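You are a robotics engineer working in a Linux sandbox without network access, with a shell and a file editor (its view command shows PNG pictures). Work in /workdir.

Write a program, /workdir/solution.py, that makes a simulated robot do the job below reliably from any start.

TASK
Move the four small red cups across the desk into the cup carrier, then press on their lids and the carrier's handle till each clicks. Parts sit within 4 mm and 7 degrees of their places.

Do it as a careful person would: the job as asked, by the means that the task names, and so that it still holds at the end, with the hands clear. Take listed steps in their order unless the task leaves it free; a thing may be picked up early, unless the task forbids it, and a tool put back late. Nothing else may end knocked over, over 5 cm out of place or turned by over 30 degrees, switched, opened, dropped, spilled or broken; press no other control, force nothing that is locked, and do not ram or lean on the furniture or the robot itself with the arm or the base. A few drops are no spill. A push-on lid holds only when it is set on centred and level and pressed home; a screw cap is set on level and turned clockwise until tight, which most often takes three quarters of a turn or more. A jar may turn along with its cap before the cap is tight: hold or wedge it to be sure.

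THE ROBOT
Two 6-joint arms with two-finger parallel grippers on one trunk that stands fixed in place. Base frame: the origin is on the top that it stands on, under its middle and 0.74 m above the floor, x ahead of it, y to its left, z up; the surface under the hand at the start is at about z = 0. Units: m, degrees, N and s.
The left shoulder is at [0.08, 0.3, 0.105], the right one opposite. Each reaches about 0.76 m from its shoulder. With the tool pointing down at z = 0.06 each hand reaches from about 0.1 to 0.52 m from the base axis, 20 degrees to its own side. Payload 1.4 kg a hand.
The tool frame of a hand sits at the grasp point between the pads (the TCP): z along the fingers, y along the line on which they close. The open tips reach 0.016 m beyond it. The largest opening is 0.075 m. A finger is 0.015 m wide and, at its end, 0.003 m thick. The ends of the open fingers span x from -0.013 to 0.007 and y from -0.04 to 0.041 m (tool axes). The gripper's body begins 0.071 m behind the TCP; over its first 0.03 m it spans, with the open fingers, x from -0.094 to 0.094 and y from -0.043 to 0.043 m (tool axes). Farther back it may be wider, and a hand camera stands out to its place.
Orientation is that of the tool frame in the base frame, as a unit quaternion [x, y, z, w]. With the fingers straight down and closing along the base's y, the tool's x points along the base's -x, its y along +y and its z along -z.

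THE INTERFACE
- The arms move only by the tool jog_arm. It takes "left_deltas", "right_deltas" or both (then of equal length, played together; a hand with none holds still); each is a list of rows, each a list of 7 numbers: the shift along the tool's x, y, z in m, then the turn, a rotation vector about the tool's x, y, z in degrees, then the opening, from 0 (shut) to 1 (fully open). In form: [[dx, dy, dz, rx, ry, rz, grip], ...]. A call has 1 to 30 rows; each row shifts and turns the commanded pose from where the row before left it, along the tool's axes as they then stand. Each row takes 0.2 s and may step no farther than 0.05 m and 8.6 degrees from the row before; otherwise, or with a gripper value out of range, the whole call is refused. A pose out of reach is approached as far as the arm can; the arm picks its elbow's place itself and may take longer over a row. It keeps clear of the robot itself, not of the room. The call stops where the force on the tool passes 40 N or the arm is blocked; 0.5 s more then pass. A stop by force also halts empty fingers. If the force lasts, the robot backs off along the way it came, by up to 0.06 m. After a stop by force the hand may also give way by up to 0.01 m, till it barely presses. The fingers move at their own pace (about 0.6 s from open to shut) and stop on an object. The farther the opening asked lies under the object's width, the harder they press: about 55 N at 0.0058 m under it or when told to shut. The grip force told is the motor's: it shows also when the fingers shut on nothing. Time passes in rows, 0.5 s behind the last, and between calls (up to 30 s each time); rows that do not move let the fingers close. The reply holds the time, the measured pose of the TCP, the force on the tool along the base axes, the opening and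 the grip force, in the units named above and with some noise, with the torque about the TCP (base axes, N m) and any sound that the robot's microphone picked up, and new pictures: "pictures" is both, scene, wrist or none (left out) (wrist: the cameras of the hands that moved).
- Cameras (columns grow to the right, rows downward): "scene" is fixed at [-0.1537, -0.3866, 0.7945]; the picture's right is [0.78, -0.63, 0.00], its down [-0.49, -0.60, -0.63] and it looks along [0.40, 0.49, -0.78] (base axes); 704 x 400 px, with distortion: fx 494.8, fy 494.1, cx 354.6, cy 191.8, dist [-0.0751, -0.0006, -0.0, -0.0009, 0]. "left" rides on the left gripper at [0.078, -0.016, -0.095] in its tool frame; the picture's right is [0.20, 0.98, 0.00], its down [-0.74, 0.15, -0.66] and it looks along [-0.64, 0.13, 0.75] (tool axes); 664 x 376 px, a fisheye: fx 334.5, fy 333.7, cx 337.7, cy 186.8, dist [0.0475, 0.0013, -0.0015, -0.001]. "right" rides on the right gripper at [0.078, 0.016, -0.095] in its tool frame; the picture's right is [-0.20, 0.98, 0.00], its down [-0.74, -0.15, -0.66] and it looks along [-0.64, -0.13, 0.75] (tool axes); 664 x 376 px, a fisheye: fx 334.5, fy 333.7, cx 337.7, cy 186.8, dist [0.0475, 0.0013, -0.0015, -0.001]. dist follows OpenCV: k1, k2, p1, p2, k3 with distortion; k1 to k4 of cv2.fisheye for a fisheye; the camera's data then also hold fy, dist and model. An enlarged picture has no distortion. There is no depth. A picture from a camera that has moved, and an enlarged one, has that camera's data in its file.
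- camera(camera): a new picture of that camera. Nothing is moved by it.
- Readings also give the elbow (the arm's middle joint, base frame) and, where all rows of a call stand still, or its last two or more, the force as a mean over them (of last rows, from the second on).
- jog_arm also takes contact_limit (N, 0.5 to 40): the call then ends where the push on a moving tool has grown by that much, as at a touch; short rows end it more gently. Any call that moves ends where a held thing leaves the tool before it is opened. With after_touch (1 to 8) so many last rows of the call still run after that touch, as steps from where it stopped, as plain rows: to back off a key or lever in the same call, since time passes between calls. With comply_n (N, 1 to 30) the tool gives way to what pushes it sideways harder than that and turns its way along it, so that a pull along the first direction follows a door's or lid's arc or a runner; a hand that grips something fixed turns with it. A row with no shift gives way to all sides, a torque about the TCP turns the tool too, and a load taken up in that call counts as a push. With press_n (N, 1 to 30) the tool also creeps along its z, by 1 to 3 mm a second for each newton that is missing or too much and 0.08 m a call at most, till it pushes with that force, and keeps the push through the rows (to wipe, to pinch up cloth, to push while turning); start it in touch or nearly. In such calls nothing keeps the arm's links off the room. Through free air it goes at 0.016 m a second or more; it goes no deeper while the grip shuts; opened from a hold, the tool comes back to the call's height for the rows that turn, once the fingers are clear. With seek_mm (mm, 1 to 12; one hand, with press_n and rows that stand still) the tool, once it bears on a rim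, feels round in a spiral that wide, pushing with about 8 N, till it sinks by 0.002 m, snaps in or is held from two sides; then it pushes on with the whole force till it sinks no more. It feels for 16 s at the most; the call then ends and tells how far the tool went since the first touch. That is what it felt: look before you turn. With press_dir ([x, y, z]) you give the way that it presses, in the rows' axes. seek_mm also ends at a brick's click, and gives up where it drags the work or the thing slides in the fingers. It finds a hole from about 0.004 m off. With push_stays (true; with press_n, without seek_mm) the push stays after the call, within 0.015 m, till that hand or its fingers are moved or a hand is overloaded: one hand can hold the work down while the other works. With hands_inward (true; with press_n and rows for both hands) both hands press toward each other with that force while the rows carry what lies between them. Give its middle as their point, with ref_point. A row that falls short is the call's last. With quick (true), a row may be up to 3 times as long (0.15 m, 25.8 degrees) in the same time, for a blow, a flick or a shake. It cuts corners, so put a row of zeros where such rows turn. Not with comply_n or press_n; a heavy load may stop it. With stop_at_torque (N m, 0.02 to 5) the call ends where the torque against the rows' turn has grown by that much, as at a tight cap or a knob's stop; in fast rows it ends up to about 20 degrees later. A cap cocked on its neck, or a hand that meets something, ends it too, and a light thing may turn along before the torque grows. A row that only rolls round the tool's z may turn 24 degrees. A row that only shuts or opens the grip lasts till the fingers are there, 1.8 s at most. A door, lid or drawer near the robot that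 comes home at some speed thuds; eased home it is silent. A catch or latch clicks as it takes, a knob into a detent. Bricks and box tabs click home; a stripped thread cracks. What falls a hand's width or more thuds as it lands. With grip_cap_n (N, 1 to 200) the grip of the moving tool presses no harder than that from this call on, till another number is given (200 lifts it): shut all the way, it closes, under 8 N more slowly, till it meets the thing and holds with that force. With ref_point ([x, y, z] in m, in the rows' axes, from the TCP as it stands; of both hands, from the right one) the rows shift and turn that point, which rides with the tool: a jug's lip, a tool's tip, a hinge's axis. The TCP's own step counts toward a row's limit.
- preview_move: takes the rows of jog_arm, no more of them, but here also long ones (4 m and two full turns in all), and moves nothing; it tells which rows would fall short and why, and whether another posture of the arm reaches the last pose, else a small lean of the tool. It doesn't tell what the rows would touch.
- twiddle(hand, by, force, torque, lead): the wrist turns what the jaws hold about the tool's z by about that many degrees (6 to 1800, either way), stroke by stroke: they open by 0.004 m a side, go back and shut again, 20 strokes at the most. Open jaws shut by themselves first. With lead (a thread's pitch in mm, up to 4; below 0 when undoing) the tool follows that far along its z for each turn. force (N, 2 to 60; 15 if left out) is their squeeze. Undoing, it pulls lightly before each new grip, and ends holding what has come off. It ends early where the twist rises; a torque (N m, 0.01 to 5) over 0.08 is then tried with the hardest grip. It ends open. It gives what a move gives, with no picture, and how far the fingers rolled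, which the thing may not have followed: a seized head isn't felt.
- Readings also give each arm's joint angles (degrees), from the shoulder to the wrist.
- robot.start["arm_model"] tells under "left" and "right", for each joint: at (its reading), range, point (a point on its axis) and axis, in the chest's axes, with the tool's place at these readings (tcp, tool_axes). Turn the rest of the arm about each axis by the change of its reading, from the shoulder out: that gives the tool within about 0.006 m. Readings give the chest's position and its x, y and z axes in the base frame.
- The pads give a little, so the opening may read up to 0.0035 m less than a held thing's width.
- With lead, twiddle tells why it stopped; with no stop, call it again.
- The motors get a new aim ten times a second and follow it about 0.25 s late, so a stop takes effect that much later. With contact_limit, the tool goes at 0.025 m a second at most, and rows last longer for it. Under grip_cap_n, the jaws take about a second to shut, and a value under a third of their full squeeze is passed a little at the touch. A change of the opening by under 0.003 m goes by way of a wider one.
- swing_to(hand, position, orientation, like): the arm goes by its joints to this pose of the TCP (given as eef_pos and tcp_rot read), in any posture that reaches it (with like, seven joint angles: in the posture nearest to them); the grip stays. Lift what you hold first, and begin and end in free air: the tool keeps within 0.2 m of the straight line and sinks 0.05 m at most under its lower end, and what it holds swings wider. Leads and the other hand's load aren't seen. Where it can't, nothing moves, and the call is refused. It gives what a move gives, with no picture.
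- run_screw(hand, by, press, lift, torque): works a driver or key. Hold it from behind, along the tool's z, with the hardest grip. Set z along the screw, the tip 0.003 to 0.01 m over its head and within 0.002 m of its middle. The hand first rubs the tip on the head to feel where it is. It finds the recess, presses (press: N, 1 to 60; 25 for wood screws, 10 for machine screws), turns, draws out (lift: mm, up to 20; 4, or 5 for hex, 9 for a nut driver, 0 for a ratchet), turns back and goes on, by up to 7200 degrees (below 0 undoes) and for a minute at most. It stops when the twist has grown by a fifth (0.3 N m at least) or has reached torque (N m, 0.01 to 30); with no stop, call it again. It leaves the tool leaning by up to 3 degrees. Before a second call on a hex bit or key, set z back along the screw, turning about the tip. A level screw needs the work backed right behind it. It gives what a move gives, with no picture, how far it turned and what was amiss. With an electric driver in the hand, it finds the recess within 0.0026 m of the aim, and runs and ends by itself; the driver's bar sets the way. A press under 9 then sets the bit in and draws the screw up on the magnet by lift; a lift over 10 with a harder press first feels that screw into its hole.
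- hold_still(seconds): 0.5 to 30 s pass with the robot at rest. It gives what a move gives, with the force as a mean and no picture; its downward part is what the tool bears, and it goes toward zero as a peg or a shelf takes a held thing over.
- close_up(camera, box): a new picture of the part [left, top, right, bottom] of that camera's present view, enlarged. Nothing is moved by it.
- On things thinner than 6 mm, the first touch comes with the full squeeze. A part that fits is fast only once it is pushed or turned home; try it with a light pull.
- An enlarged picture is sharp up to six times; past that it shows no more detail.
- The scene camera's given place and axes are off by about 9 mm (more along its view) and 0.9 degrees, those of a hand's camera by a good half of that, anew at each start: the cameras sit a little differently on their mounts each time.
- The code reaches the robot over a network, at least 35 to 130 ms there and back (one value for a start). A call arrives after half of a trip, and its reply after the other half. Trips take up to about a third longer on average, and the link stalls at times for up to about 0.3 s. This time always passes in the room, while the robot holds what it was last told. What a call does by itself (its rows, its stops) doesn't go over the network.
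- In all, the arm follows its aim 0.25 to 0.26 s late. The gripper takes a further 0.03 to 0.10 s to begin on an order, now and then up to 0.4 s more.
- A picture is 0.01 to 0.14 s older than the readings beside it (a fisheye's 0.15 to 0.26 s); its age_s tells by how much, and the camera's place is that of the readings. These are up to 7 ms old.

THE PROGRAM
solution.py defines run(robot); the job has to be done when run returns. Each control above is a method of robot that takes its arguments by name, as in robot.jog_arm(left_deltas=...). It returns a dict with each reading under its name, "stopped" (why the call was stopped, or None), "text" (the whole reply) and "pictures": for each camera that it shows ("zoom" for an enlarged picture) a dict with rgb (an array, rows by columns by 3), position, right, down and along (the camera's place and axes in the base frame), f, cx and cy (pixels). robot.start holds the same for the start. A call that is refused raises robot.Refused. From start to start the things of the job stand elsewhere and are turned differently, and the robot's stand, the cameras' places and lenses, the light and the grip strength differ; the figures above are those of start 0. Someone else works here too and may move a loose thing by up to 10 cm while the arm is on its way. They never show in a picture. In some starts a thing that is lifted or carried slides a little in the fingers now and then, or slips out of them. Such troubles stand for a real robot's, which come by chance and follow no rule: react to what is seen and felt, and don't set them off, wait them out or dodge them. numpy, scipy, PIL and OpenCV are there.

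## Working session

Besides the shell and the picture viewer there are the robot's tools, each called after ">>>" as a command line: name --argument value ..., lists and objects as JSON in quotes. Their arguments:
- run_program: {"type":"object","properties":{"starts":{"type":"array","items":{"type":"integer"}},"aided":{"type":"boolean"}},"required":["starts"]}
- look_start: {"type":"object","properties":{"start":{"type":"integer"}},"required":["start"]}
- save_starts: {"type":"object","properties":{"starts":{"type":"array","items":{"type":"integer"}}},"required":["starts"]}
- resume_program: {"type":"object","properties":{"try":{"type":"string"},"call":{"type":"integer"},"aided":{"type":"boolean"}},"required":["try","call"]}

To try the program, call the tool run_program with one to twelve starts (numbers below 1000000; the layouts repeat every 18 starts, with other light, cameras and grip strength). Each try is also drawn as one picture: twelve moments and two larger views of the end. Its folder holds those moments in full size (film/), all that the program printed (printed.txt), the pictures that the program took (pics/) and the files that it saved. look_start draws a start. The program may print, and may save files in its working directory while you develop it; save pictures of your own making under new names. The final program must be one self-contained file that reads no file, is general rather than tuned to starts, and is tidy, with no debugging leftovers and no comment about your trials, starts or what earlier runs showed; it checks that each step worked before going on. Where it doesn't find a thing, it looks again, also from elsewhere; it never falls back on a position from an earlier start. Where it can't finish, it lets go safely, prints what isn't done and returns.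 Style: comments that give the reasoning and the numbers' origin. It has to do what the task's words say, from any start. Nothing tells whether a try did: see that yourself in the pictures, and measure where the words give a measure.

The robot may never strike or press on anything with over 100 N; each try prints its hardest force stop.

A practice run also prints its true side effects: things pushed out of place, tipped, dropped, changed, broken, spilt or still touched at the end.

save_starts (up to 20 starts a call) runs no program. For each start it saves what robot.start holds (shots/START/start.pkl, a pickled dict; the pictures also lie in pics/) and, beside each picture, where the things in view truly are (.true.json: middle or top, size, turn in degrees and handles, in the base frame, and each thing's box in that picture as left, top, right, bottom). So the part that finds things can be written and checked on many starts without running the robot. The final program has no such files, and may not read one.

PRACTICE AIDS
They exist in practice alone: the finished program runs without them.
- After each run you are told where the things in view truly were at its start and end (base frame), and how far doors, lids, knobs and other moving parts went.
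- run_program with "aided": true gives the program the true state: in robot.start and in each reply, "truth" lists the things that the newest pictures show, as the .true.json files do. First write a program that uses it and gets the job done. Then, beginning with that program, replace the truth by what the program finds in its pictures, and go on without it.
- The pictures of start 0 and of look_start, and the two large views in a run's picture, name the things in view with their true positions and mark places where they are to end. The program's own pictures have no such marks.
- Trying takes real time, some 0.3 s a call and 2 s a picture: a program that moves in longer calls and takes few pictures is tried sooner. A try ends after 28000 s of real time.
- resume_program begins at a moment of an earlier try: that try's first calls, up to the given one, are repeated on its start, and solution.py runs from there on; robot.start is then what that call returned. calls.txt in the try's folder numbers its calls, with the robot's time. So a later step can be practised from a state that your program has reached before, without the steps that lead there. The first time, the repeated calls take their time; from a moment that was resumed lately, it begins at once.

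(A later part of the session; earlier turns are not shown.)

>>> run_program --starts '[90,108,126,101,119,102,106,124,87,89,91,92]'

```text
start 90: the program ran to its end; ended at 542 s after 330 calls; force stops 0; side effects: none; picture: runs/029_start90/film.png
truly, at the start (base frame, m): small red cup middle [0.364, 0.329, 0.048], turned -179.0 degrees; small red cup middle [0.433, 0.228, 0.048], turned -141.0 degrees; small red cup middle [0.24, 0.342, 0.048], turned 104.0 degrees; small red cup middle [0.184, 0.234, 0.048], turned -112.0 degrees; small black lid middle [0.421, -0.169, 0.018], turned -93.0 degrees; small black lid middle [0.342, -0.135, 0.018], turned -178.0 degrees; small black lid middle [0.225, -0.103, 0.018], turned -90.0 degrees; small black lid middle [0.14, -0.166, 0.014], turned -106.0 degrees; carrier handle middle [0.415, 0.045, 0.071], turned -90.0 degrees; display module middle [0.38, -0.305, 0.022], turned -90.0 degrees; encoder knob middle [0.38, -0.38, 0.028], turned -90.0 degrees; driver module middle [0.31, -0.281, 0.024], turned -90.0 degrees; driver module middle [0.31, -0.334, 0.024], turned -90.0 degrees; driver module middle [0.31, -0.387, 0.024], turned -90.0 degrees; plug-in relay middle [0.24, -0.3, 0.033], turned -90.0 degrees; plug-in relay middle [0.24, -0.375, 0.033], turned -90.0 degrees
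truly, at the end (base frame, m): small red cup middle [0.318, 0.088, 0.051], turned 137.0 degrees; small red cup middle [0.232, 0.087, 0.051], turned -180.0 degrees; small red cup middle [0.318, 0.002, 0.051], turned 27.0 degrees; small red cup middle [0.232, 0.002, 0.051], turned -175.0 degrees; small black lid middle [0.232, 0.002, 0.092], turned -52.0 degrees; small black lid middle [0.232, 0.087, 0.092], turned -173.0 degrees; small black lid middle [0.318, 0.088, 0.092], turned -61.0 degrees; small black lid middle [0.318, 0.002, 0.092], turned -53.0 degrees; carrier handle middle [0.275, 0.045, 0.088], turned -90.0 degrees; plug-in relay middle [0.24, -0.375, 0.033], turned -90.0 degrees; driver module middle [0.31, -0.387, 0.024], turned -90.0 degrees; plug-in relay middle [0.24, -0.3, 0.033], turned -90.0 degrees; driver module middle [0.31, -0.334, 0.024], turned -90.0 degrees; encoder knob middle [0.38, -0.38, 0.028], turned -90.0 degrees; driver module middle [0.31, -0.281, 0.024], turned -90.0 degrees; display module middle [0.38, -0.305, 0.022], turned -90.0 degrees
Trying again: the right hand cannot reach [ 0.138 -0.168  0.021].
Trying again: the right hand cannot reach [ 0.141 -0.167  0.022].
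Done: the four cups are in the carrier, and their lids and the handle have clicked home.

start 108: the program ran to its end; ended at 510 s after 290 calls; force stops 0; side effects: none; picture: runs/029_start108/film.png
truly, at the start (base frame, m): small red cup middle [0.364, 0.329, 0.048], turned -179.0 degrees; small red cup middle [0.433, 0.228, 0.048], turned -141.0 degrees; small red cup middle [0.24, 0.342, 0.048], turned 104.0 degrees; small red cup middle [0.184, 0.234, 0.048], turned -112.0 degrees; small black lid middle [0.421, -0.169, 0.018], turned -93.0 degrees; small black lid middle [0.342, -0.135, 0.018], turned -178.0 degrees; small black lid middle [0.225, -0.103, 0.018], turned -90.0 degrees; small black lid middle [0.14, -0.166, 0.014], turned -106.0 degrees; carrier handle middle [0.415, 0.045, 0.071], turned -90.0 degrees; display module middle [0.38, -0.305, 0.022], turned -90.0 degrees; encoder knob middle [0.38, -0.38, 0.028], turned -90.0 degrees; driver module middle [0.31, -0.281, 0.024], turned -90.0 degrees; driver module middle [0.31, -0.334, 0.024], turned -90.0 degrees; driver module middle [0.31, -0.387, 0.024], turned -90.0 degrees; plug-in relay middle [0.24, -0.3, 0.033], turned -90.0 degrees; plug-in relay middle [0.24, -0.375, 0.033], turned -90.0 degrees
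truly, at the end (base frame, m): small red cup middle [0.233, 0.002, 0.051], turned 115.0 degrees; small red cup middle [0.233, 0.088, 0.051], turned 166.0 degrees; small red cup middle [0.318, 0.001, 0.051], turned 27.0 degrees; small red cup middle [0.319, 0.087, 0.051], turned -153.0 degrees; small black lid middle [0.233, 0.002, 0.092], turned -53.0 degrees; small black lid middle [0.233, 0.088, 0.092], turned 174.0 degrees; small black lid middle [0.319, 0.087, 0.092], turned -61.0 degrees; small black lid middle [0.318, 0.001, 0.092], turned -56.0 degrees; carrier handle middle [0.275, 0.045, 0.088], turned -90.0 degrees; plug-in relay middle [0.24, -0.375, 0.033], turned -90.0 degrees; driver module middle [0.31, -0.387, 0.024], turned -90.0 degrees; plug-in relay middle [0.24, -0.3, 0.033], turned -90.0 degrees; driver module middle [0.31, -0.334, 0.024], turned -90.0 degrees; encoder knob middle [0.38, -0.38, 0.028], turned -90.0 degrees; driver module middle [0.31, -0.281, 0.024], turned -90.0 degrees; display module middle [0.38, -0.305, 0.022], turned -90.0 degrees
Trying again: a cup is not where it was.
Done: the four cups are in the carrier, and their lids and the handle have clicked home.

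start 126: the program ran to its end; ended at 547 s after 321 calls; force stops 0; side effects: none; picture: runs/029_start126/film.png
truly, at the start (base frame, m): small red cup middle [0.364, 0.329, 0.048], turned -179.0 degrees; small red cup middle [0.433, 0.228, 0.048], turned -141.0 degrees; small red cup middle [0.24, 0.342, 0.048], turned 104.0 degrees; small red cup middle [0.184, 0.234, 0.048], turned -112.0 degrees; small black lid middle [0.421, -0.169, 0.018], turned -93.0 degrees; small black lid middle [0.342, -0.135, 0.018], turned -178.0 degrees; small black lid middle [0.225, -0.103, 0.018], turned -90.0 degrees; small black lid middle [0.14, -0.166, 0.014], turned -106.0 degrees; carrier handle middle [0.415, 0.045, 0.071], turned -90.0 degrees; display module middle [0.38, -0.305, 0.022], turned -90.0 degrees; encoder knob middle [0.38, -0.38, 0.028], turned -90.0 degrees; driver module middle [0.31, -0.281, 0.024], turned -90.0 degrees; driver module middle [0.31, -0.334, 0.024], turned -90.0 degrees; driver module middle [0.31, -0.387, 0.024], turned -90.0 degrees; plug-in relay middle [0.24, -0.3, 0.033], turned -90.0 degrees; plug-in relay middle [0.24, -0.375, 0.033], turned -90.0 degrees
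truly, at the end (base frame, m): small red cup middle [0.318, 0.088, 0.051], turned 135.0 degrees; small red cup middle [0.232, 0.087, 0.051], turned 180.0 degrees; small red cup middle [0.318, 0.002, 0.051], turned 24.0 degrees; small red cup middle [0.232, 0.002, 0.051], turned -176.0 degrees; small black lid middle [0.232, 0.002, 0.092], turned -51.0 degrees; small black lid middle [0.232, 0.087, 0.092], turned 174.0 degrees; small black lid middle [0.318, 0.088, 0.092], turned -62.0 degrees; small black lid middle [0.318, 0.002, 0.092], turned -43.0 degrees; carrier handle middle [0.275, 0.045, 0.088], turned -90.0 degrees; plug-in relay middle [0.24, -0.375, 0.033], turned -90.0 degrees; driver module middle [0.31, -0.387, 0.024], turned -90.0 degrees; plug-in relay middle [0.24, -0.3, 0.033], turned -90.0 degrees; driver module middle [0.31, -0.334, 0.024], turned -90.0 degrees; encoder knob middle [0.38, -0.38, 0.028], turned -90.0 degrees; driver module middle [0.31, -0.281, 0.024], turned -90.0 degrees; display module middle [0.38, -0.305, 0.022], turned -90.0 degrees
Trying again: the right hand cannot reach [ 0.14  -0.169  0.022].
Trying again: the right hand cannot reach [ 0.137 -0.168  0.021].
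Done: the four cups are in the carrier, and their lids and the handle have clicked home.

start 101: the program ran to its end; ended at 515 s after 317 calls; force stops 0; side effects: none; picture: runs/029_start101/film.png
truly, at the start (base frame, m): small red cup middle [0.491, 0.328, 0.048], turned -64.0 degrees; small red cup middle [0.438, 0.192, 0.048], turned -120.0 degrees; small red cup middle [0.339, 0.238, 0.048], turned 99.0 degrees; small red cup middle [0.241, 0.271, 0.048], turned 177.0 degrees; small black lid middle [0.492, -0.196, 0.018], turned 5.0 degrees; small black lid middle [0.379, -0.184, 0.018], turned -5.0 degrees; small black lid middle [0.275, -0.103, 0.018], turned -90.0 degrees; small black lid middle [0.187, -0.192, 0.013], turned -130.0 degrees; carrier handle middle [0.465, 0.045, 0.071], turned -90.0 degrees; display module middle [0.43, -0.305, 0.022], turned -90.0 degrees; driver module middle [0.36, -0.281, 0.024], turned -90.0 degrees; driver module middle [0.36, -0.334, 0.024], turned -90.0 degrees; encoder knob middle [0.43, -0.38, 0.028], turned -90.0 degrees; plug-in relay middle [0.29, -0.3, 0.033], turned -90.0 degrees; driver module middle [0.36, -0.387, 0.024], turned -90.0 degrees; plug-in relay middle [0.29, -0.375, 0.033], turned -90.0 degrees
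truly, at the end (base frame, m): small red cup middle [0.283, 0.088, 0.051], turned -112.0 degrees; small red cup middle [0.282, 0.002, 0.051], turned -157.0 degrees; small red cup middle [0.369, 0.002, 0.051], turned 37.0 degrees; small red cup middle [0.368, 0.088, 0.051], turned 172.0 degrees; small black lid middle [0.369, 0.002, 0.092], turned 81.0 degrees; small black lid middle [0.282, 0.002, 0.092], turned 13.0 degrees; small black lid middle [0.368, 0.088, 0.092], turned -62.0 degrees; small black lid middle [0.283, 0.088, 0.092], turned -20.0 degrees; carrier handle middle [0.325, 0.045, 0.088], turned -91.0 degrees; plug-in relay middle [0.29, -0.375, 0.033], turned -90.0 degrees; plug-in relay middle [0.29, -0.3, 0.033], turned -90.0 degrees; driver module middle [0.36, -0.387, 0.024], turned -90.0 degrees; driver module middle [0.36, -0.334, 0.024], turned -90.0 degrees; driver module middle [0.36, -0.281, 0.024], turned -90.0 degrees; encoder knob middle [0.43, -0.38, 0.028], turned -90.0 degrees; display module middle [0.43, -0.305, 0.022], turned -90.0 degrees
Trying again: a cup is not where it was.
Done: the four cups are in the carrier, and their lids and the handle have clicked home.

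start 119: the program ran to its end; ended at 564 s after 344 calls; force stops 0; side effects: none; picture: runs/029_start119/film.png
truly, at the start (base frame, m): small red cup middle [0.491, 0.328, 0.048], turned -64.0 degrees; small red cup middle [0.438, 0.192, 0.048], turned -120.0 degrees; small red cup middle [0.339, 0.238, 0.048], turned 99.0 degrees; small red cup middle [0.241, 0.271, 0.048], turned 177.0 degrees; small black lid middle [0.492, -0.196, 0.018], turned 5.0 degrees; small black lid middle [0.379, -0.184, 0.018], turned -5.0 degrees; small black lid middle [0.275, -0.103, 0.018], turned -90.0 degrees; small black lid middle [0.187, -0.192, 0.013], turned -130.0 degrees; carrier handle middle [0.465, 0.045, 0.071], turned -90.0 degrees; display module middle [0.43, -0.305, 0.022], turned -90.0 degrees; driver module middle [0.36, -0.281, 0.024], turned -90.0 degrees; driver module middle [0.36, -0.334, 0.024], turned -90.0 degrees; encoder knob middle [0.43, -0.38, 0.028], turned -90.0 degrees; plug-in relay middle [0.29, -0.3, 0.033], turned -90.0 degrees; driver module middle [0.36, -0.387, 0.024], turned -90.0 degrees; plug-in relay middle [0.29, -0.375, 0.033], turned -90.0 degrees
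truly, at the end (base frame, m): small red cup middle [0.282, 0.088, 0.051], turned -113.0 degrees; small red cup middle [0.282, 0.002, 0.051], turned -157.0 degrees; small red cup middle [0.368, 0.088, 0.051], turned 78.0 degrees; small red cup middle [0.368, 0.002, 0.051], turned 130.0 degrees; small black lid middle [0.282, 0.002, 0.092], turned -48.0 degrees; small black lid middle [0.368, 0.088, 0.092], turned -14.0 degrees; small black lid middle [0.282, 0.088, 0.092], turned -72.0 degrees; small black lid middle [0.368, 0.002, 0.092], turned -141.0 degrees; carrier handle middle [0.325, 0.045, 0.088], turned -90.0 degrees; plug-in relay middle [0.29, -0.375, 0.033], turned -90.0 degrees; plug-in relay middle [0.29, -0.3, 0.033], turned -90.0 degrees; driver module middle [0.36, -0.387, 0.024], turned -90.0 degrees; driver module middle [0.36, -0.334, 0.024], turned -90.0 degrees; driver module middle [0.36, -0.281, 0.024], turned -90.0 degrees; encoder knob middle [0.43, -0.38, 0.028], turned -90.0 degrees; display module middle [0.43, -0.305, 0.022], turned -90.0 degrees
Trying again: the right hand did not get where it was sent.
Trying again: the lid slipped out of the fingers.
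Trying again: the right hand cannot reach [ 0.186 -0.196  0.032].
Done: the four cups are in the carrier, and their lids and the handle have clicked home.

start 102: the program ran to its end; ended at 481 s after 287 calls; force stops 0; side effects: none; picture: runs/029_start102/film.png
truly, at the start (base frame, m): small red cup middle [0.484, 0.334, 0.048], turned -88.0 degrees; small red cup middle [0.45, 0.247, 0.048], turned 123.0 degrees; small red cup middle [0.283, 0.334, 0.048], turned 5.0 degrees; small red cup middle [0.354, 0.245, 0.048], turned -8.0 degrees; small black lid middle [0.39, -0.1, 0.018], turned -90.0 degrees; small black lid middle [0.45, -0.186, 0.018], turned 18.0 degrees; small black lid middle [0.3, -0.171, 0.018], turned -81.0 degrees; small black lid middle [0.191, -0.127, 0.014], turned -74.0 degrees; carrier handle middle [0.465, 0.045, 0.071], turned -90.0 degrees; display module middle [0.43, -0.305, 0.022], turned -90.0 degrees; driver module middle [0.36, -0.281, 0.024], turned -90.0 degrees; driver module middle [0.36, -0.334, 0.024], turned -90.0 degrees; encoder knob middle [0.43, -0.38, 0.028], turned -90.0 degrees; plug-in relay middle [0.29, -0.3, 0.033], turned -90.0 degrees; driver module middle [0.36, -0.387, 0.024], turned -90.0 degrees; plug-in relay middle [0.29, -0.375, 0.033], turned -90.0 degrees
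truly, at the end (base frame, m): small red cup middle [0.282, 0.088, 0.051], turned -136.0 degrees; small red cup middle [0.282, 0.002, 0.051], turned 78.0 degrees; small red cup middle [0.369, 0.002, 0.051], turned -47.0 degrees; small red cup middle [0.369, 0.088, 0.051], turned -32.0 degrees; small black lid middle [0.369, 0.002, 0.092], turned -152.0 degrees; small black lid middle [0.282, 0.002, 0.092], turned 56.0 degrees; small black lid middle [0.282, 0.088, 0.092], turned -61.0 degrees; small black lid middle [0.369, 0.088, 0.092], turned -93.0 degrees; carrier handle middle [0.325, 0.045, 0.088], turned -90.0 degrees; plug-in relay middle [0.29, -0.375, 0.033], turned -90.0 degrees; plug-in relay middle [0.29, -0.3, 0.033], turned -90.0 degrees; driver module middle [0.36, -0.387, 0.024], turned -90.0 degrees; driver module middle [0.36, -0.334, 0.024], turned -90.0 degrees; driver module middle [0.36, -0.281, 0.024], turned -90.0 degrees; display module middle [0.43, -0.305, 0.022], turned -90.0 degrees; controller main board middle [0.35, -0.555, 0.027], turned -90.0 degrees
Done: the four cups are in the carrier, and their lids and the handle have clicked home.

start 106: the program ran to its end; ended at 663 s after 321 calls; force stops 0; side effects: none; picture: runs/029_start106/film.png
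truly, at the start (base frame, m): small red cup middle [0.399, 0.481, 0.048], turned -165.0 degrees; small red cup middle [0.388, 0.392, 0.048], turned -120.0 degrees; small red cup middle [0.318, 0.481, 0.048], turned -102.0 degrees; small red cup middle [0.173, 0.478, 0.048], turned 173.0 degrees; small black lid middle [0.325, 0.064, 0.018], turned 103.0 degrees; small black lid middle [0.429, 0.037, 0.018], turned 179.0 degrees; small black lid middle [0.228, 0.018, 0.018], turned -100.0 degrees; small black lid middle [0.022, 0.125, 0.008], turned 124.0 degrees; carrier handle middle [0.411, 0.245, 0.072], turned -90.0 degrees; encoder knob middle [0.38, -0.18, 0.028], turned -90.0 degrees; controller main board middle [0.3, -0.355, 0.027], turned -90.0 degrees; controller kit board middle [0.31, -0.355, 0.01], turned -90.0 degrees; cup leaflet middle [0.582, 0.26, 0.133], turned -90.0 degrees; driver module middle [0.31, -0.187, 0.024], turned -90.0 degrees; cup practice board middle [0.31, 0.26, 0.015], turned -90.0 degrees; cup carrier middle [0.275, 0.245, 0.029], turned -90.0 degrees
truly, at the end (base frame, m): small red cup middle [0.233, 0.288, 0.051], turned 176.0 degrees; small red cup middle [0.233, 0.202, 0.051], turned 179.0 degrees; small red cup middle [0.319, 0.288, 0.051], turned -139.0 degrees; small red cup middle [0.319, 0.202, 0.051], turned 96.0 degrees; small black lid middle [0.233, 0.288, 0.092], turned 156.0 degrees; small black lid middle [0.319, 0.202, 0.092], turned -151.0 degrees; small black lid middle [0.319, 0.288, 0.092], turned -45.0 degrees; small black lid middle [0.233, 0.202, 0.092], turned 105.0 degrees; carrier handle middle [0.275, 0.245, 0.088], turned -90.0 degrees; controller main board middle [0.3, -0.355, 0.027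], turned -90.0 degrees; controller kit board middle [0.31, -0.355, 0.01], turned -90.0 degrees; cup carrier middle [0.275, 0.245, 0.029], turned -90.0 degrees; cup practice board middle [0.31, 0.26, 0.015], turned -90.0 degrees; plug-in relay middle [0.24, -0.175, 0.033], turned -90.0 degrees; driver module middle [0.31, -0.187, 0.024], turned -90.0 degrees; encoder knob middle [0.38, -0.18, 0.028], turned -90.0 degrees
Done: the four cups are in the carrier, and their lids and the handle have clicked home.

start 124: the program ran to its end; ended at 714 s after 324 calls; force stops 0; side effects: none; picture: runs/029_start124/film.png
truly, at the start (base frame, m): small red cup middle [0.399, 0.481, 0.048], turned -165.0 degrees; small red cup middle [0.388, 0.392, 0.048], turned -120.0 degrees; small red cup middle [0.318, 0.481, 0.048], turned -102.0 degrees; small red cup middle [0.173, 0.478, 0.048], turned 173.0 degrees; small black lid middle [0.325, 0.064, 0.018], turned 103.0 degrees; small black lid middle [0.429, 0.037, 0.018], turned 179.0 degrees; small black lid middle [0.228, 0.018, 0.018], turned -100.0 degrees; small black lid middle [0.022, 0.125, 0.008], turned 124.0 degrees; carrier handle middle [0.411, 0.245, 0.072], turned -90.0 degrees; encoder knob middle [0.38, -0.18, 0.028], turned -90.0 degrees; controller main board middle [0.3, -0.355, 0.027], turned -90.0 degrees; controller kit board middle [0.31, -0.355, 0.01], turned -90.0 degrees; cup leaflet middle [0.582, 0.26, 0.133], turned -90.0 degrees; driver module middle [0.31, -0.187, 0.024], turned -90.0 degrees; cup practice board middle [0.31, 0.26, 0.015], turned -90.0 degrees; cup carrier middle [0.275, 0.245, 0.029], turned -90.0 degrees
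truly, at the end (base frame, m): small red cup middle [0.233, 0.202, 0.051], turned 137.0 degrees; small red cup middle [0.232, 0.288, 0.051], turned -125.0 degrees; small red cup middle [0.319, 0.288, 0.051], turned -140.0 degrees; small red cup middle [0.319, 0.202, 0.051], turned 93.0 degrees; small black lid middle [0.232, 0.288, 0.092], turned 155.0 degrees; small black lid middle [0.319, 0.202, 0.092], turned -151.0 degrees; small black lid middle [0.319, 0.288, 0.092], turned -45.0 degrees; small black lid middle [0.233, 0.202, 0.092], turned 106.0 degrees; carrier handle middle [0.275, 0.245, 0.088], turned -90.0 degrees; controller main board middle [0.3, -0.355, 0.027], turned -90.0 degrees; controller kit board middle [0.31, -0.355, 0.01], turned -90.0 degrees; cup carrier middle [0.275, 0.245, 0.029], turned -90.0 degrees; cup practice board middle [0.31, 0.26, 0.015], turned -90.0 degrees; plug-in relay middle [0.24, -0.175, 0.033], turned -90.0 degrees; driver module middle [0.31, -0.187, 0.024], turned -90.0 degrees; encoder knob middle [0.38, -0.18, 0.028], turned -90.0 degrees
Done: the four cups are in the carrier, and their lids and the handle have clicked home.

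start 87: the program ran to its end; ended at 415 s after 267 calls; force stops 0; side effects: none; picture: runs/029_start87/film.png
truly, at the start (base frame, m): small red cup middle [0.414, 0.401, 0.048], turned -124.0 degrees; small red cup middle [0.438, 0.292, 0.048], turned -120.0 degrees; small red cup middle [0.29, 0.397, 0.048], turned 179.0 degrees; small red cup middle [0.274, 0.305, 0.048], turned 172.0 degrees; small black lid middle [0.39, 0.0, 0.018], turned -90.0 degrees; small black lid middle [0.413, -0.104, 0.018], turned 94.0 degrees; small black lid middle [0.192, -0.023, 0.014], turned 99.0 degrees; small black lid middle [0.302, -0.087, 0.018], turned -109.0 degrees; carrier handle middle [0.465, 0.145, 0.071], turned -90.0 degrees; encoder knob middle [0.43, -0.28, 0.028], turned -90.0 degrees; driver module middle [0.36, -0.287, 0.024], turned -90.0 degrees; driver module middle [0.36, -0.234, 0.024], turned -90.0 degrees; display module middle [0.43, -0.205, 0.022], turned -90.0 degrees; plug-in relay middle [0.29, -0.275, 0.033], turned -90.0 degrees; driver module middle [0.36, -0.181, 0.024], turned -90.0 degrees; plug-in relay middle [0.29, -0.2, 0.033], turned -90.0 degrees
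truly, at the end (base frame, m): small red cup middle [0.282, 0.101, 0.051], turned -179.0 degrees; small red cup middle [0.283, 0.188, 0.051], turned -144.0 degrees; small red cup middle [0.369, 0.188, 0.051], turned 137.0 degrees; small red cup middle [0.369, 0.102, 0.051], turned 137.0 degrees; small black lid middle [0.283, 0.188, 0.092], turned -89.0 degrees; small black lid middle [0.282, 0.101, 0.092], turned 102.0 degrees; small black lid middle [0.369, 0.102, 0.092], turned 54.0 degrees; small black lid middle [0.369, 0.188, 0.092], turned -71.0 degrees; carrier handle middle [0.325, 0.145, 0.088], turned -90.0 degrees; plug-in relay middle [0.29, -0.275, 0.033], turned -90.0 degrees; controller main board middle [0.35, -0.455, 0.027], turned -90.0 degrees; controller kit board middle [0.36, -0.455, 0.01], turned -90.0 degrees; driver module middle [0.36, -0.287, 0.024], turned -90.0 degrees; plug-in relay middle [0.29, -0.2, 0.033], turned -90.0 degrees; driver module middle [0.36, -0.234, 0.024], turned -90.0 degrees; encoder knob middle [0.43, -0.28, 0.028], turned -90.0 degrees
Done: the four cups are in the carrier, and their lids and the handle have clicked home.

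start 89: the program ran to its end; ended at 378 s after 254 calls; force stops 0; side effects: none; picture: runs/029_start89/film.png
truly, at the start (base frame, m): small red cup middle [0.455, 0.324, 0.048], turned 178.0 degrees; small red cup middle [0.489, 0.239, 0.048], turned 78.0 degrees; small red cup middle [0.279, 0.34, 0.048], turned 132.0 degrees; small red cup middle [0.334, 0.246, 0.048], turned -95.0 degrees; small black lid middle [0.39, -0.05, 0.018], turned -90.0 degrees; small black lid middle [0.338, -0.145, 0.018], turned -15.0 degrees; small black lid middle [0.275, -0.053, 0.018], turned -90.0 degrees; small black lid middle [0.137, -0.1, 0.008], turned -103.0 degrees; carrier handle middle [0.465, 0.095, 0.071], turned -90.0 degrees; encoder knob middle [0.43, -0.33, 0.028], turned -90.0 degrees; driver module middle [0.36, -0.284, 0.024], turned -90.0 degrees; display module middle [0.43, -0.255, 0.022], turned -90.0 degrees; driver module middle [0.36, -0.337, 0.024], turned -90.0 degrees; driver module middle [0.36, -0.231, 0.024], turned -90.0 degrees; plug-in relay middle [0.29, -0.325, 0.033], turned -90.0 degrees; plug-in relay middle [0.29, -0.25, 0.033], turned -90.0 degrees
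truly, at the end (base frame, m): small red cup middle [0.282, 0.052, 0.051], turned 129.0 degrees; small red cup middle [0.282, 0.137, 0.051], turned 50.0 degrees; small red cup middle [0.369, 0.051, 0.051], turned 84.0 degrees; small red cup middle [0.369, 0.138, 0.051], turned -113.0 degrees; small black lid middle [0.369, 0.051, 0.092], turned -95.0 degrees; small black lid middle [0.282, 0.052, 0.092], turned 0.0 degrees; small black lid middle [0.369, 0.138, 0.092], turned -57.0 degrees; small black lid middle [0.282, 0.137, 0.092], turned -60.0 degrees; carrier handle middle [0.325, 0.095, 0.088], turned -90.0 degrees; plug-in relay middle [0.29, -0.325, 0.033], turned -90.0 degrees; driver module middle [0.36, -0.337, 0.024], turned -90.0 degrees; plug-in relay middle [0.29, -0.25, 0.033], turned -90.0 degrees; driver module middle [0.36, -0.284, 0.024], turned -90.0 degrees; controller main board middle [0.35, -0.505, 0.027], turned -90.0 degrees; controller kit board middle [0.36, -0.505, 0.01], turned -90.0 degrees; encoder knob middle [0.43, -0.33, 0.028], turned -90.0 degrees
Done: the four cups are in the carrier, and their lids and the handle have clicked home.

start 91: the program ran to its end; ended at 463 s after 304 calls; force stops 0; side effects: none; picture: runs/029_start91/film.png
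truly, at the start (base frame, m): small red cup middle [0.483, 0.39, 0.048], turned 53.0 degrees; small red cup middle [0.314, 0.326, 0.048], turned -1.0 degrees; small red cup middle [0.235, 0.315, 0.048], turned -154.0 degrees; small red cup middle [0.315, 0.256, 0.048], turned 180.0 degrees; small black lid middle [0.39, -0.05, 0.018], turned -90.0 degrees; small black lid middle [0.437, -0.14, 0.018], turned -132.0 degrees; small black lid middle [0.275, -0.053, 0.018], turned -90.0 degrees; small black lid middle [0.268, -0.146, 0.018], turned -90.0 degrees; carrier handle middle [0.465, 0.095, 0.071], turned -90.0 degrees; driver module middle [0.36, -0.284, 0.024], turned -90.0 degrees; encoder knob middle [0.43, -0.33, 0.028], turned -90.0 degrees; display module middle [0.43, -0.255, 0.022], turned -90.0 degrees; driver module middle [0.36, -0.337, 0.024], turned -90.0 degrees; driver module middle [0.36, -0.231, 0.024], turned -90.0 degrees; plug-in relay middle [0.29, -0.325, 0.033], turned -90.0 degrees; plug-in relay middle [0.29, -0.25, 0.033], turned -90.0 degrees
truly, at the end (base frame, m): small red cup middle [0.368, 0.138, 0.051], turned 18.0 degrees; small red cup middle [0.283, 0.138, 0.051], turned -39.0 degrees; small red cup middle [0.368, 0.052, 0.051], turned 151.0 degrees; small red cup middle [0.282, 0.052, 0.051], turned -175.0 degrees; small black lid middle [0.368, 0.052, 0.092], turned -97.0 degrees; small black lid middle [0.282, 0.052, 0.092], turned -125.0 degrees; small black lid middle [0.368, 0.138, 0.092], turned -59.0 degrees; small black lid middle [0.283, 0.138, 0.092], turned -61.0 degrees; carrier handle middle [0.325, 0.095, 0.088], turned -90.0 degrees; plug-in relay middle [0.29, -0.325, 0.033], turned -90.0 degrees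; driver module middle [0.36, -0.337, 0.024], turned -90.0 degrees; plug-in relay middle [0.29, -0.25, 0.033], turned -90.0 degrees; driver module middle [0.36, -0.284, 0.024], turned -90.0 degrees; controller main board middle [0.35, -0.505, 0.027], turned -90.0 degrees; controller kit board middle [0.36, -0.505, 0.01], turned -90.0 degrees; encoder knob middle [0.43, -0.33, 0.028], turned -90.0 degrees
Done: the four cups are in the carrier, and their lids and the handle have clicked home.

start 92: the program ran to its end; ended at 475 s after 309 calls; force stops 0; side effects: none; picture: runs/029_start92/film.png
truly, at the start (base frame, m): small red cup middle [0.23, 0.302, 0.048], turned 142.0 degrees; small red cup middle [0.438, 0.242, 0.048], turned -120.0 degrees; small red cup middle [0.498, 0.38, 0.048], turned 60.0 degrees; small red cup middle [0.334, 0.246, 0.048], turned -95.0 degrees; small black lid middle [0.445, -0.131, 0.018], turned -56.0 degrees; small black lid middle [0.123, 0.027, 0.008], turned -56.0 degrees; small black lid middle [0.275, -0.053, 0.018], turned -90.0 degrees; small black lid middle [0.268, -0.146, 0.018], turned -90.0 degrees; carrier handle middle [0.465, 0.095, 0.071], turned -90.0 degrees; driver module middle [0.36, -0.284, 0.024], turned -90.0 degrees; encoder knob middle [0.43, -0.33, 0.028], turned -90.0 degrees; display module middle [0.43, -0.255, 0.022], turned -90.0 degrees; driver module middle [0.36, -0.337, 0.024], turned -90.0 degrees; driver module middle [0.36, -0.231, 0.024], turned -90.0 degrees; plug-in relay middle [0.29, -0.325, 0.033], turned -90.0 degrees; plug-in relay middle [0.29, -0.25, 0.033], turned -90.0 degrees
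truly, at the end (base frame, m): small red cup middle [0.368, 0.052, 0.051], turned 86.0 degrees; small red cup middle [0.282, 0.052, 0.051], turned -158.0 degrees; small red cup middle [0.283, 0.138, 0.051], turned 14.0 degrees; small red cup middle [0.369, 0.138, 0.051], turned -112.0 degrees; small black lid middle [0.282, 0.052, 0.092], turned -38.0 degrees; small black lid middle [0.368, 0.052, 0.092], turned -48.0 degrees; small black lid middle [0.369, 0.138, 0.092], turned -59.0 degrees; small black lid middle [0.283, 0.138, 0.092], turned -61.0 degrees; carrier handle middle [0.325, 0.095, 0.088], turned -90.0 degrees; plug-in relay middle [0.29, -0.325, 0.033], turned -90.0 degrees; driver module middle [0.36, -0.337, 0.024], turned -90.0 degrees; plug-in relay middle [0.29, -0.25, 0.033], turned -90.0 degrees; driver module middle [0.36, -0.284, 0.024], turned -90.0 degrees; controller main board middle [0.35, -0.505, 0.027], turned -90.0 degrees; controller kit board middle [0.36, -0.505, 0.01], turned -90.0 degrees; encoder knob middle [0.43, -0.33, 0.028], turned -90.0 degrees
Trying again: the cup did not go home.
Done: the four cups are in the carrier, and their lids and the handle have clicked home.
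```

```bash
cd /workdir/dev; ls; wc -l src/*; cat build.sh; cat src/10_head.py src/20_shapes.py
```

```text
a.png
a1.png
b.png
base.py
build.sh
camcls.py
debug.py
drop.py
e1.py
e2.py
e3.py
e4.py
e5.py
ed.py
ev.py
f1.py
f10.py
f2.py
f3.py
f4.py
f5.py
f6.py
f7.py
f8.py
f9.py
good_024_debug.py
good_026_debug.py
kin.py
lg.sh
lib.py
lids.py
m0.png
m1.png
m2.png
mont.py
p1.py
p2.py
p3.py
p4.py
p5.py
r1.py
r2.py
sheet.py
show.py
sm.py
src
src_v1
src_v2
src_v3
src_v4
src_v5
src_v6
t1.py
t10.py
t11.py
t12.py
t13.py
t14.py
t15.py
t16.py
t17.py
t18.py
t19.py
t2.py
t20.py
t21.py
t22.py
t23.py
t24.py
t25.py
t26.pkl
t26.py
t27.py
t28.py
t29.py
t3.py
t30.py
t31.py
t4.py
t5.py
t6.py
t7.py
t8.py
t9.py
vis.py
x1.py
x2.py
x3.py
x4.py
   91 src/10_head.py
  230 src/20_shapes.py
  155 src/30_vision.py
  271 src/40_arm.py
  174 src/50_desk.py
  500 src/60_job.py
 1421 total
#!/bin/bash
cd /workdir; cat dev/src/[0-9]*.py "$@" > solution.py; python3 -c "import ast;ast.parse(open('solution.py').read())"
"""Puts four cups into a carrier, clicks their lids on, and clicks the carrier's handle in.

The joints are soft and the readings lie millimetres and degrees off the truth, so no place is
taken on trust: the hand's camera measures the held part and its seat in one picture, by fitting
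their known outlines to the picture's edges, and the hand moves by the difference.
Lengths are in metres, angles in radians unless they are said to be degrees.
"""
from contextlib import suppress

import cv2
import numpy as np
from scipy.optimize import least_squares
from scipy.spatial.transform import Rotation

X, Y, Z = np.eye(3)
DEG = np.pi / 180


class Setback(Exception):
    """Something is not as expected, so the step begins anew with a fresh look."""


class Failed(Exception):
    """The job cannot be finished; the text says why."""


# ------------------------------------------------------------------------------------ geometry

def length(v):
    return np.linalg.norm(v, axis=-1)


def unit(v):
    return v / (length(v)[..., None] + 1e-12)


def turn(vector):
    """Rotation matrix of a rotation vector."""
    return cv2.Rodrigues(np.asarray(vector, float))[0]


def turn_vector(matrix):
    return Rotation.from_matrix(matrix).as_rotvec()


def swing(a, b):
    """The shortest rotation, as a vector, that lays the unit vector a on b."""
    axis = np.cross(a, b)
    return unit(axis) * np.arctan2(length(axis), a @ b)


def heading(v):
    return np.arctan2(v[1], v[0])


def grid(*axes):
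    return np.stack(np.meshgrid(*axes, indexing='ij'), -1).reshape(-1, len(axes))


def pointing(yaw, pitch):
    """Tool axes with a level closing line and the fingers leaning by pitch toward yaw."""
    return turn(yaw * Z) @ turn((np.pi - pitch) * Y)


class Pose:
    """A place p with axes R (as columns). Calling it takes points from its frame to the outer one."""

    def __init__(self, p=(0, 0, 0), R=np.eye(3)):
        self.p, self.R = np.array(p, float), np.array(R, float)

    def __call__(self, points):
        return points @ self.R.T + self.p

    def __matmul__(self, other):
        return Pose(self(other.p), self.R @ other.R)

    def inverse(self):
        return Pose(-self.p @ self.R, self.R.T)

    def moved(self, shift, rotation=(0, 0, 0)):
        """Shifted, and turned about its own origin, both in the outer frame's axes."""
        return Pose(self.p + shift, turn(rotation) @ self.R)

    def less(self, other):
        """The shift and the rotation vector that take the other pose to this one."""
        return np.r_[self.p - other.p, turn_vector(self.R @ other.R.T)]

    def tilt(self):
        return np.arccos(np.clip(self.R[2, 2], -1, 1))


# -------------------------------------------------------------------------------------- shapes
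# Sizes of the kit's parts and of the fingers, measured in enlarged pictures. A part's origin is
# the middle of its foot. outline(eye) gives points on its visible edges, the outward normals there
# and the colour cue that falls off across each; solid(points) tells which points lie within it.

DARK, RED, ORANGE, GREY, HIDDEN = range(5)
MAT = 0.010                # top of the mat; the bare desk is at 0


def edge(eye, points, tangents, outward, cue, bulge=0.0):
    """One stretch of outline; bulge is the radius to which the edge is rounded."""
    normals = unit(np.cross(tangents, points - eye))
    normals *= np.copysign(1, (normals * outward).sum(-1))[:, None]
    return points + bulge * normals, normals, np.full(len(points), cue)


def ring(eye, centre, radius, cue, bulge=0.0, count=48, facing=1):
    angle = (np.arange(count) + 0.5) * 2 * np.pi / count
    out = np.c_[np.cos(angle), np.sin(angle), 0 * angle]
    return edge(eye, centre + radius * out, np.cross(Z, out), facing * out, cue, bulge)


def line(eye, a, b, outward, cue, step=0.004):
    count = max(2, round(length(np.subtract(b, a)) / step))
    share = (np.arange(count)[:, None] + 0.5) / count
    return edge(eye, a + share * np.subtract(b, a), np.subtract(b, a), outward, cue)


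def hoops(*sizes):
    """Eight points on each of these circles (radius, z)."""
    return np.array([(r * np.cos(a), r * np.sin(a), z) for r, z in sizes for a in np.arange(8) * np.pi / 4])


def joined(stretches):
    return tuple(np.concatenate(column) for column in zip(*stretches))


def visible(shape, eye):
    """The shape's outline, less what the shape itself covers."""
    points, normals, cues = shape.outline(eye)
    steps = np.r_[0.0005:0.012:0.001, 0.012:0.13:0.003][:, None, None]
    beside, sight = points + 0.0002 * normals, unit(eye - points)
    shown = ~shape.solid(beside + steps * sight).any(0)
    if shape.cue in (DARK, ORANGE):            # all of one colour: an edge also needs a free background
        shown &= ~shape.solid(beside - steps * sight).any(0)
    return points[shown], normals[shown], cues[shown]


class Cup:
    name, cue, radius, height = 'cup', RED, 0.0295, 0.076
    lean, support = 0.04, 0.6
    hull, gaps, squeeze = hoops((0.022, 0), (0.026, 0.038), (0.03, 0.076)), (0.042, 0.06), 6
    entry, stages = 0.0335, (0.025, 0.008, 0.004)
    rim, foot, flare = 0.02845, 0.02065, 0.1048      # middle of the rolled rim; wall r = foot + flare z

    def outline(self, eye):
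        # The wall's two sides as seen from the eye are where its tangent planes touch the cone.
        cosine = np.clip((self.foot + self.flare * eye[2]) / max(length(eye[:2]), 1e-6), -1, 1)
        points, normals, cues = ring(eye, (self.height - 0.001) * Z, self.rim, GREY, 0.001, 64)
        # Between them the rim is seen against the wall, so there it is the red that ends.
        near = unit(points[:, :2]) @ unit(eye[:2]) > cosine + 0.1
        normals[near], cues[near] = -normals[near], RED
        # The red print begins 2.3 mm above the foot.
        stretches = [(points, normals, cues), ring(eye, 0.0023 * Z, 0.0209, RED)]
        for angle in heading(eye) + np.array([-1, 1]) * np.arccos(cosine):
            out = turn(angle * Z) @ X
            stretches.append(line(eye, *[(self.foot + self.flare * z) * out + z * Z for z in (0.006, 0.068)], out, RED))
        return joined(stretches)

    def solid(self, points):
        z = points[..., 2]
        return length(points[..., :2]) < np.interp(z, (0, 0.074), (0.0204, 0.0281), 0, 0)


class Lid:
    name, cue, radius, height = 'lid', DARK, 0.031, 0.016
    lean, support = 0.15, 0.78                       # it may lie aslant on the mat's edge
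    hull, gaps, squeeze = hoops((0.031, 0), (0.026, 0.016)), (0.046, 0.064), 30
    entry, stages = 0.006, (0.03, 0.01, 0.005)
    rings = ((0.0305, 0.0005, 0.0005), (0.0287, 0.0046, 0.002), (0.0237, 0.0139, 0.002))  # r, z, bulge

    def outline(self, eye):
        return joined([ring(eye, z * Z, r, DARK, bulge, 64) for r, z, bulge in self.rings])

    def solid(self, points):
        z = points[..., 2]
        radius = np.interp(z, (0, 0.005, 0.0066, 0.0145, 0.0158), (0.0308, 0.0305, 0.0275, 0.0254, 0.0237), 0, 0)
        return length(points[..., :2]) < radius


class Handle:
    """A flat part in its x-z plane: a loop on a stem, which ends in the tab that clicks."""
    name, cue, radius, height = 'handle', ORANGE, 0.036, 0.118
    lean, support = 0.05, 0.7
    hull = np.vstack([grid((-0.012, 0.012), (0,), (0, 0.04)), grid((-0.036, 0.036), (0,), (0.08, 0.118))])
    gaps, squeeze = (0.0025, 0.012), 45
    entry, stages = 0.018, (0.075, 0.03, 0.008, 0.005)
    # Slabs with rounded corners: half width, half thickness, bottom, top, corner radius.
    tab, stem = (0.0079, 0.0024, 0, 0.0182, 0), (0.0118, 0.0035, 0.0182, 0.085, 0)
    loop, window = (0.0359, 0.0035, 0.081, 0.118, 0.008), (0.0265, 0.0035, 0.090, 0.109, 0.003)

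    def __init__(self, free):
        self.slabs = [self.stem, self.loop] + [self.tab] * free       # the tab shows only out of a slot

    def outline(self, eye):
        stretches = []
        for slab in (*self.slabs, self.window):
            (width, half, low, top, corner), sign = slab, -1 if slab is self.window else 1
            middle, inner = (low + top) / 2 * Z, np.array([width - corner, 0, (top - low) / 2 - corner])
            for out, along in ((X, Z), (-X, Z), (Z, X), (-Z, X)):
                side, reach = middle + out * (inner + corner), along * inner
                stretches += [line(eye, side - reach + half * face, side + reach + half * face, sign * out + face,
                                   ORANGE, 0.003) for face in (-Y, Y)]
            # Seen edge on, it ends where the line of sight grazes a corner.
            for quarter in grid((-1, 1), (0,), (-1, 1)) if sign > 0 else ():
                centre = middle + quarter * inner
                out = unit(np.cross(Y, centre - eye))
                out *= np.sign(out @ quarter)
                if (out * quarter >= 0).all():
                    point = centre + corner * out
                    stretches.append(line(eye, point - 0.8 * half * Y, point + 0.8 * half * Y, out, ORANGE, 0.0008))
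        return joined(stretches)

    def solid(self, points):
        def within(width, half, low, top, corner):
            x = np.maximum(np.abs(points[..., 0]) - width + corner, 0)
            z = np.maximum(np.abs(points[..., 2] - (low + top) / 2) - (top - low) / 2 + corner, 0)
            return (np.abs(points[..., 1]) < half) & (np.hypot(x, z) <= corner)
        return np.any([within(*slab) for slab in self.slabs], 0) & ~within(*self.window)


class Seat:
    """The place of a part's foot in the carrier's frame."""

    def __init__(self, shape, place):
        self.shape, self.place, self.filled = shape, place, False


class Carrier:
    """The top plate with four holes and the slot (along x), and the parts that sit in it so far."""
    name, cue, radius, height = 'carrier', GREY, 0.082, 0.037
    lean, support = 0.05, 0.6
    holes = grid((-0.0431, 0.0431), (-0.0431, 0.0431), (0.0035,))     # where the cups' feet rest
    hole_radius, corner, slot = 0.0243, 0.016, (0.008, 0.0025)

    def __init__(self):
        self.seats = ([Seat(CUP, hole) for hole in self.holes]
                      + [Seat(LID, hole + (CUP.height - LID.entry) * Z) for hole in self.holes]
                      + [Seat(HANDLE, (self.height - HANDLE.entry) * Z)])

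    @property
    def parts(self):
        return [(seat.shape, seat.place) for seat in self.seats if seat.filled]

    def empty(self, shape=None):
        """The empty seats, for this shape or for any, in the task's order."""
        return [seat for seat in self.seats if not seat.filled and shape in (None, seat.shape)]

    def outline(self, eye):
        top, straight = self.height * Z, self.radius - self.corner
        stretches = [ring(eye, hole * (1, 1, 0) + top, self.hole_radius, GREY, count=32, facing=-1)
                     for hole in self.holes]
        for out, along in ((X, Y), (-X, Y), (Y, X), (-Y, X)):
            middle = top + self.radius * out
            stretches.append(line(eye, middle - straight * along, middle + straight * along, out, GREY, 0.007))
            middle, reach = top + out * (*self.slot, 0), 0.8 * along * (*self.slot, 0)
            stretches.append(line(eye, middle - reach, middle + reach, out, DARK, 0.002))
        for shape, place in self.parts:
            points, normals, cues = visible(shape, eye - place)
            above = points[:, 2] + place[2] > self.height
            stretches.append((points[above] + place, normals[above], cues[above]))
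        return joined(stretches)

    def solid(self, points):
        inside = np.zeros(points.shape[:-1], bool)
        for shape, place in self.parts:
            inside |= shape.solid(points - place)
        return inside


class Squeezed:
    """A held part: the fingers narrow a paper cup along its y axis, and the plate hides what has sunk in."""

    def __init__(self, shape, gap, sunk=0.0):
        self.shape = FREE_HANDLE if shape is HANDLE else shape
        # A cup's rim measures 0.90 of its own width at a gap of 49 mm, and 0.94 at 52 mm.
        width = 0.28 + 12.7 * gap if shape is CUP else 1
        self.cue, self.height, self.scale, self.sunk = shape.cue, shape.height, np.array([1, width, 1]), sunk

    def outline(self, eye):
        points, normals, cues = self.shape.outline(eye / self.scale)
        above = points[:, 2] > self.sunk - 0.001
        return points[above] * self.scale, unit(normals[above] / self.scale), cues[above]

    def solid(self, points):
        return self.shape.solid(points / self.scale)


class Fingers:
    """Both fingers in the tool frame. Columns: z, x of the back edge, thickness."""
    cue, height, front = DARK, 0.0, 0.0065
    table = np.array([(16, -7.2, 2.4), (13, -9.6, 2.9), (8, -14.3, 3.8), (0, -20.7, 5.2), (-10, -27.3, 7),
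                      (-20, -33.9, 11), (-30, -55, 21), (-43, -94, 28)]) / 1000

    def __init__(self, gap):
        self.gap = gap

    def corners(self, side):
        """The corners of one finger's cross sections: inner back, outer front, inner front, outer back."""
        z, back, thick = self.table.T
        inner, outer = side * self.gap / 2 + 0 * z, side * (self.gap / 2 + thick)
        front = self.front + 0 * z
        return [np.c_[x, y, z] for x, y in ((back, inner), (front, outer), (front, inner), (back, outer))]

    def outline(self, eye):
        stretches = []
        for side in (-1, 1):
            inner, outer, front, _ = self.corners(side)
            stretches += [line(eye, inner[i], inner[i + 1], -side * Y - X, DARK, 0.003) for i in range(5)]
            stretches += [line(eye, outer[i], outer[i + 1], side * Y, DARK, 0.003) for i in range(4)]
            stretches.append(line(eye, front[0], outer[0], Z, DARK))
        return joined(stretches)

    def solid(self, points):
        return np.zeros(points.shape[:-1], bool)


CUP, LID, HANDLE, FREE_HANDLE = Cup(), Lid(), Handle(free=False), Handle(free=True)
```

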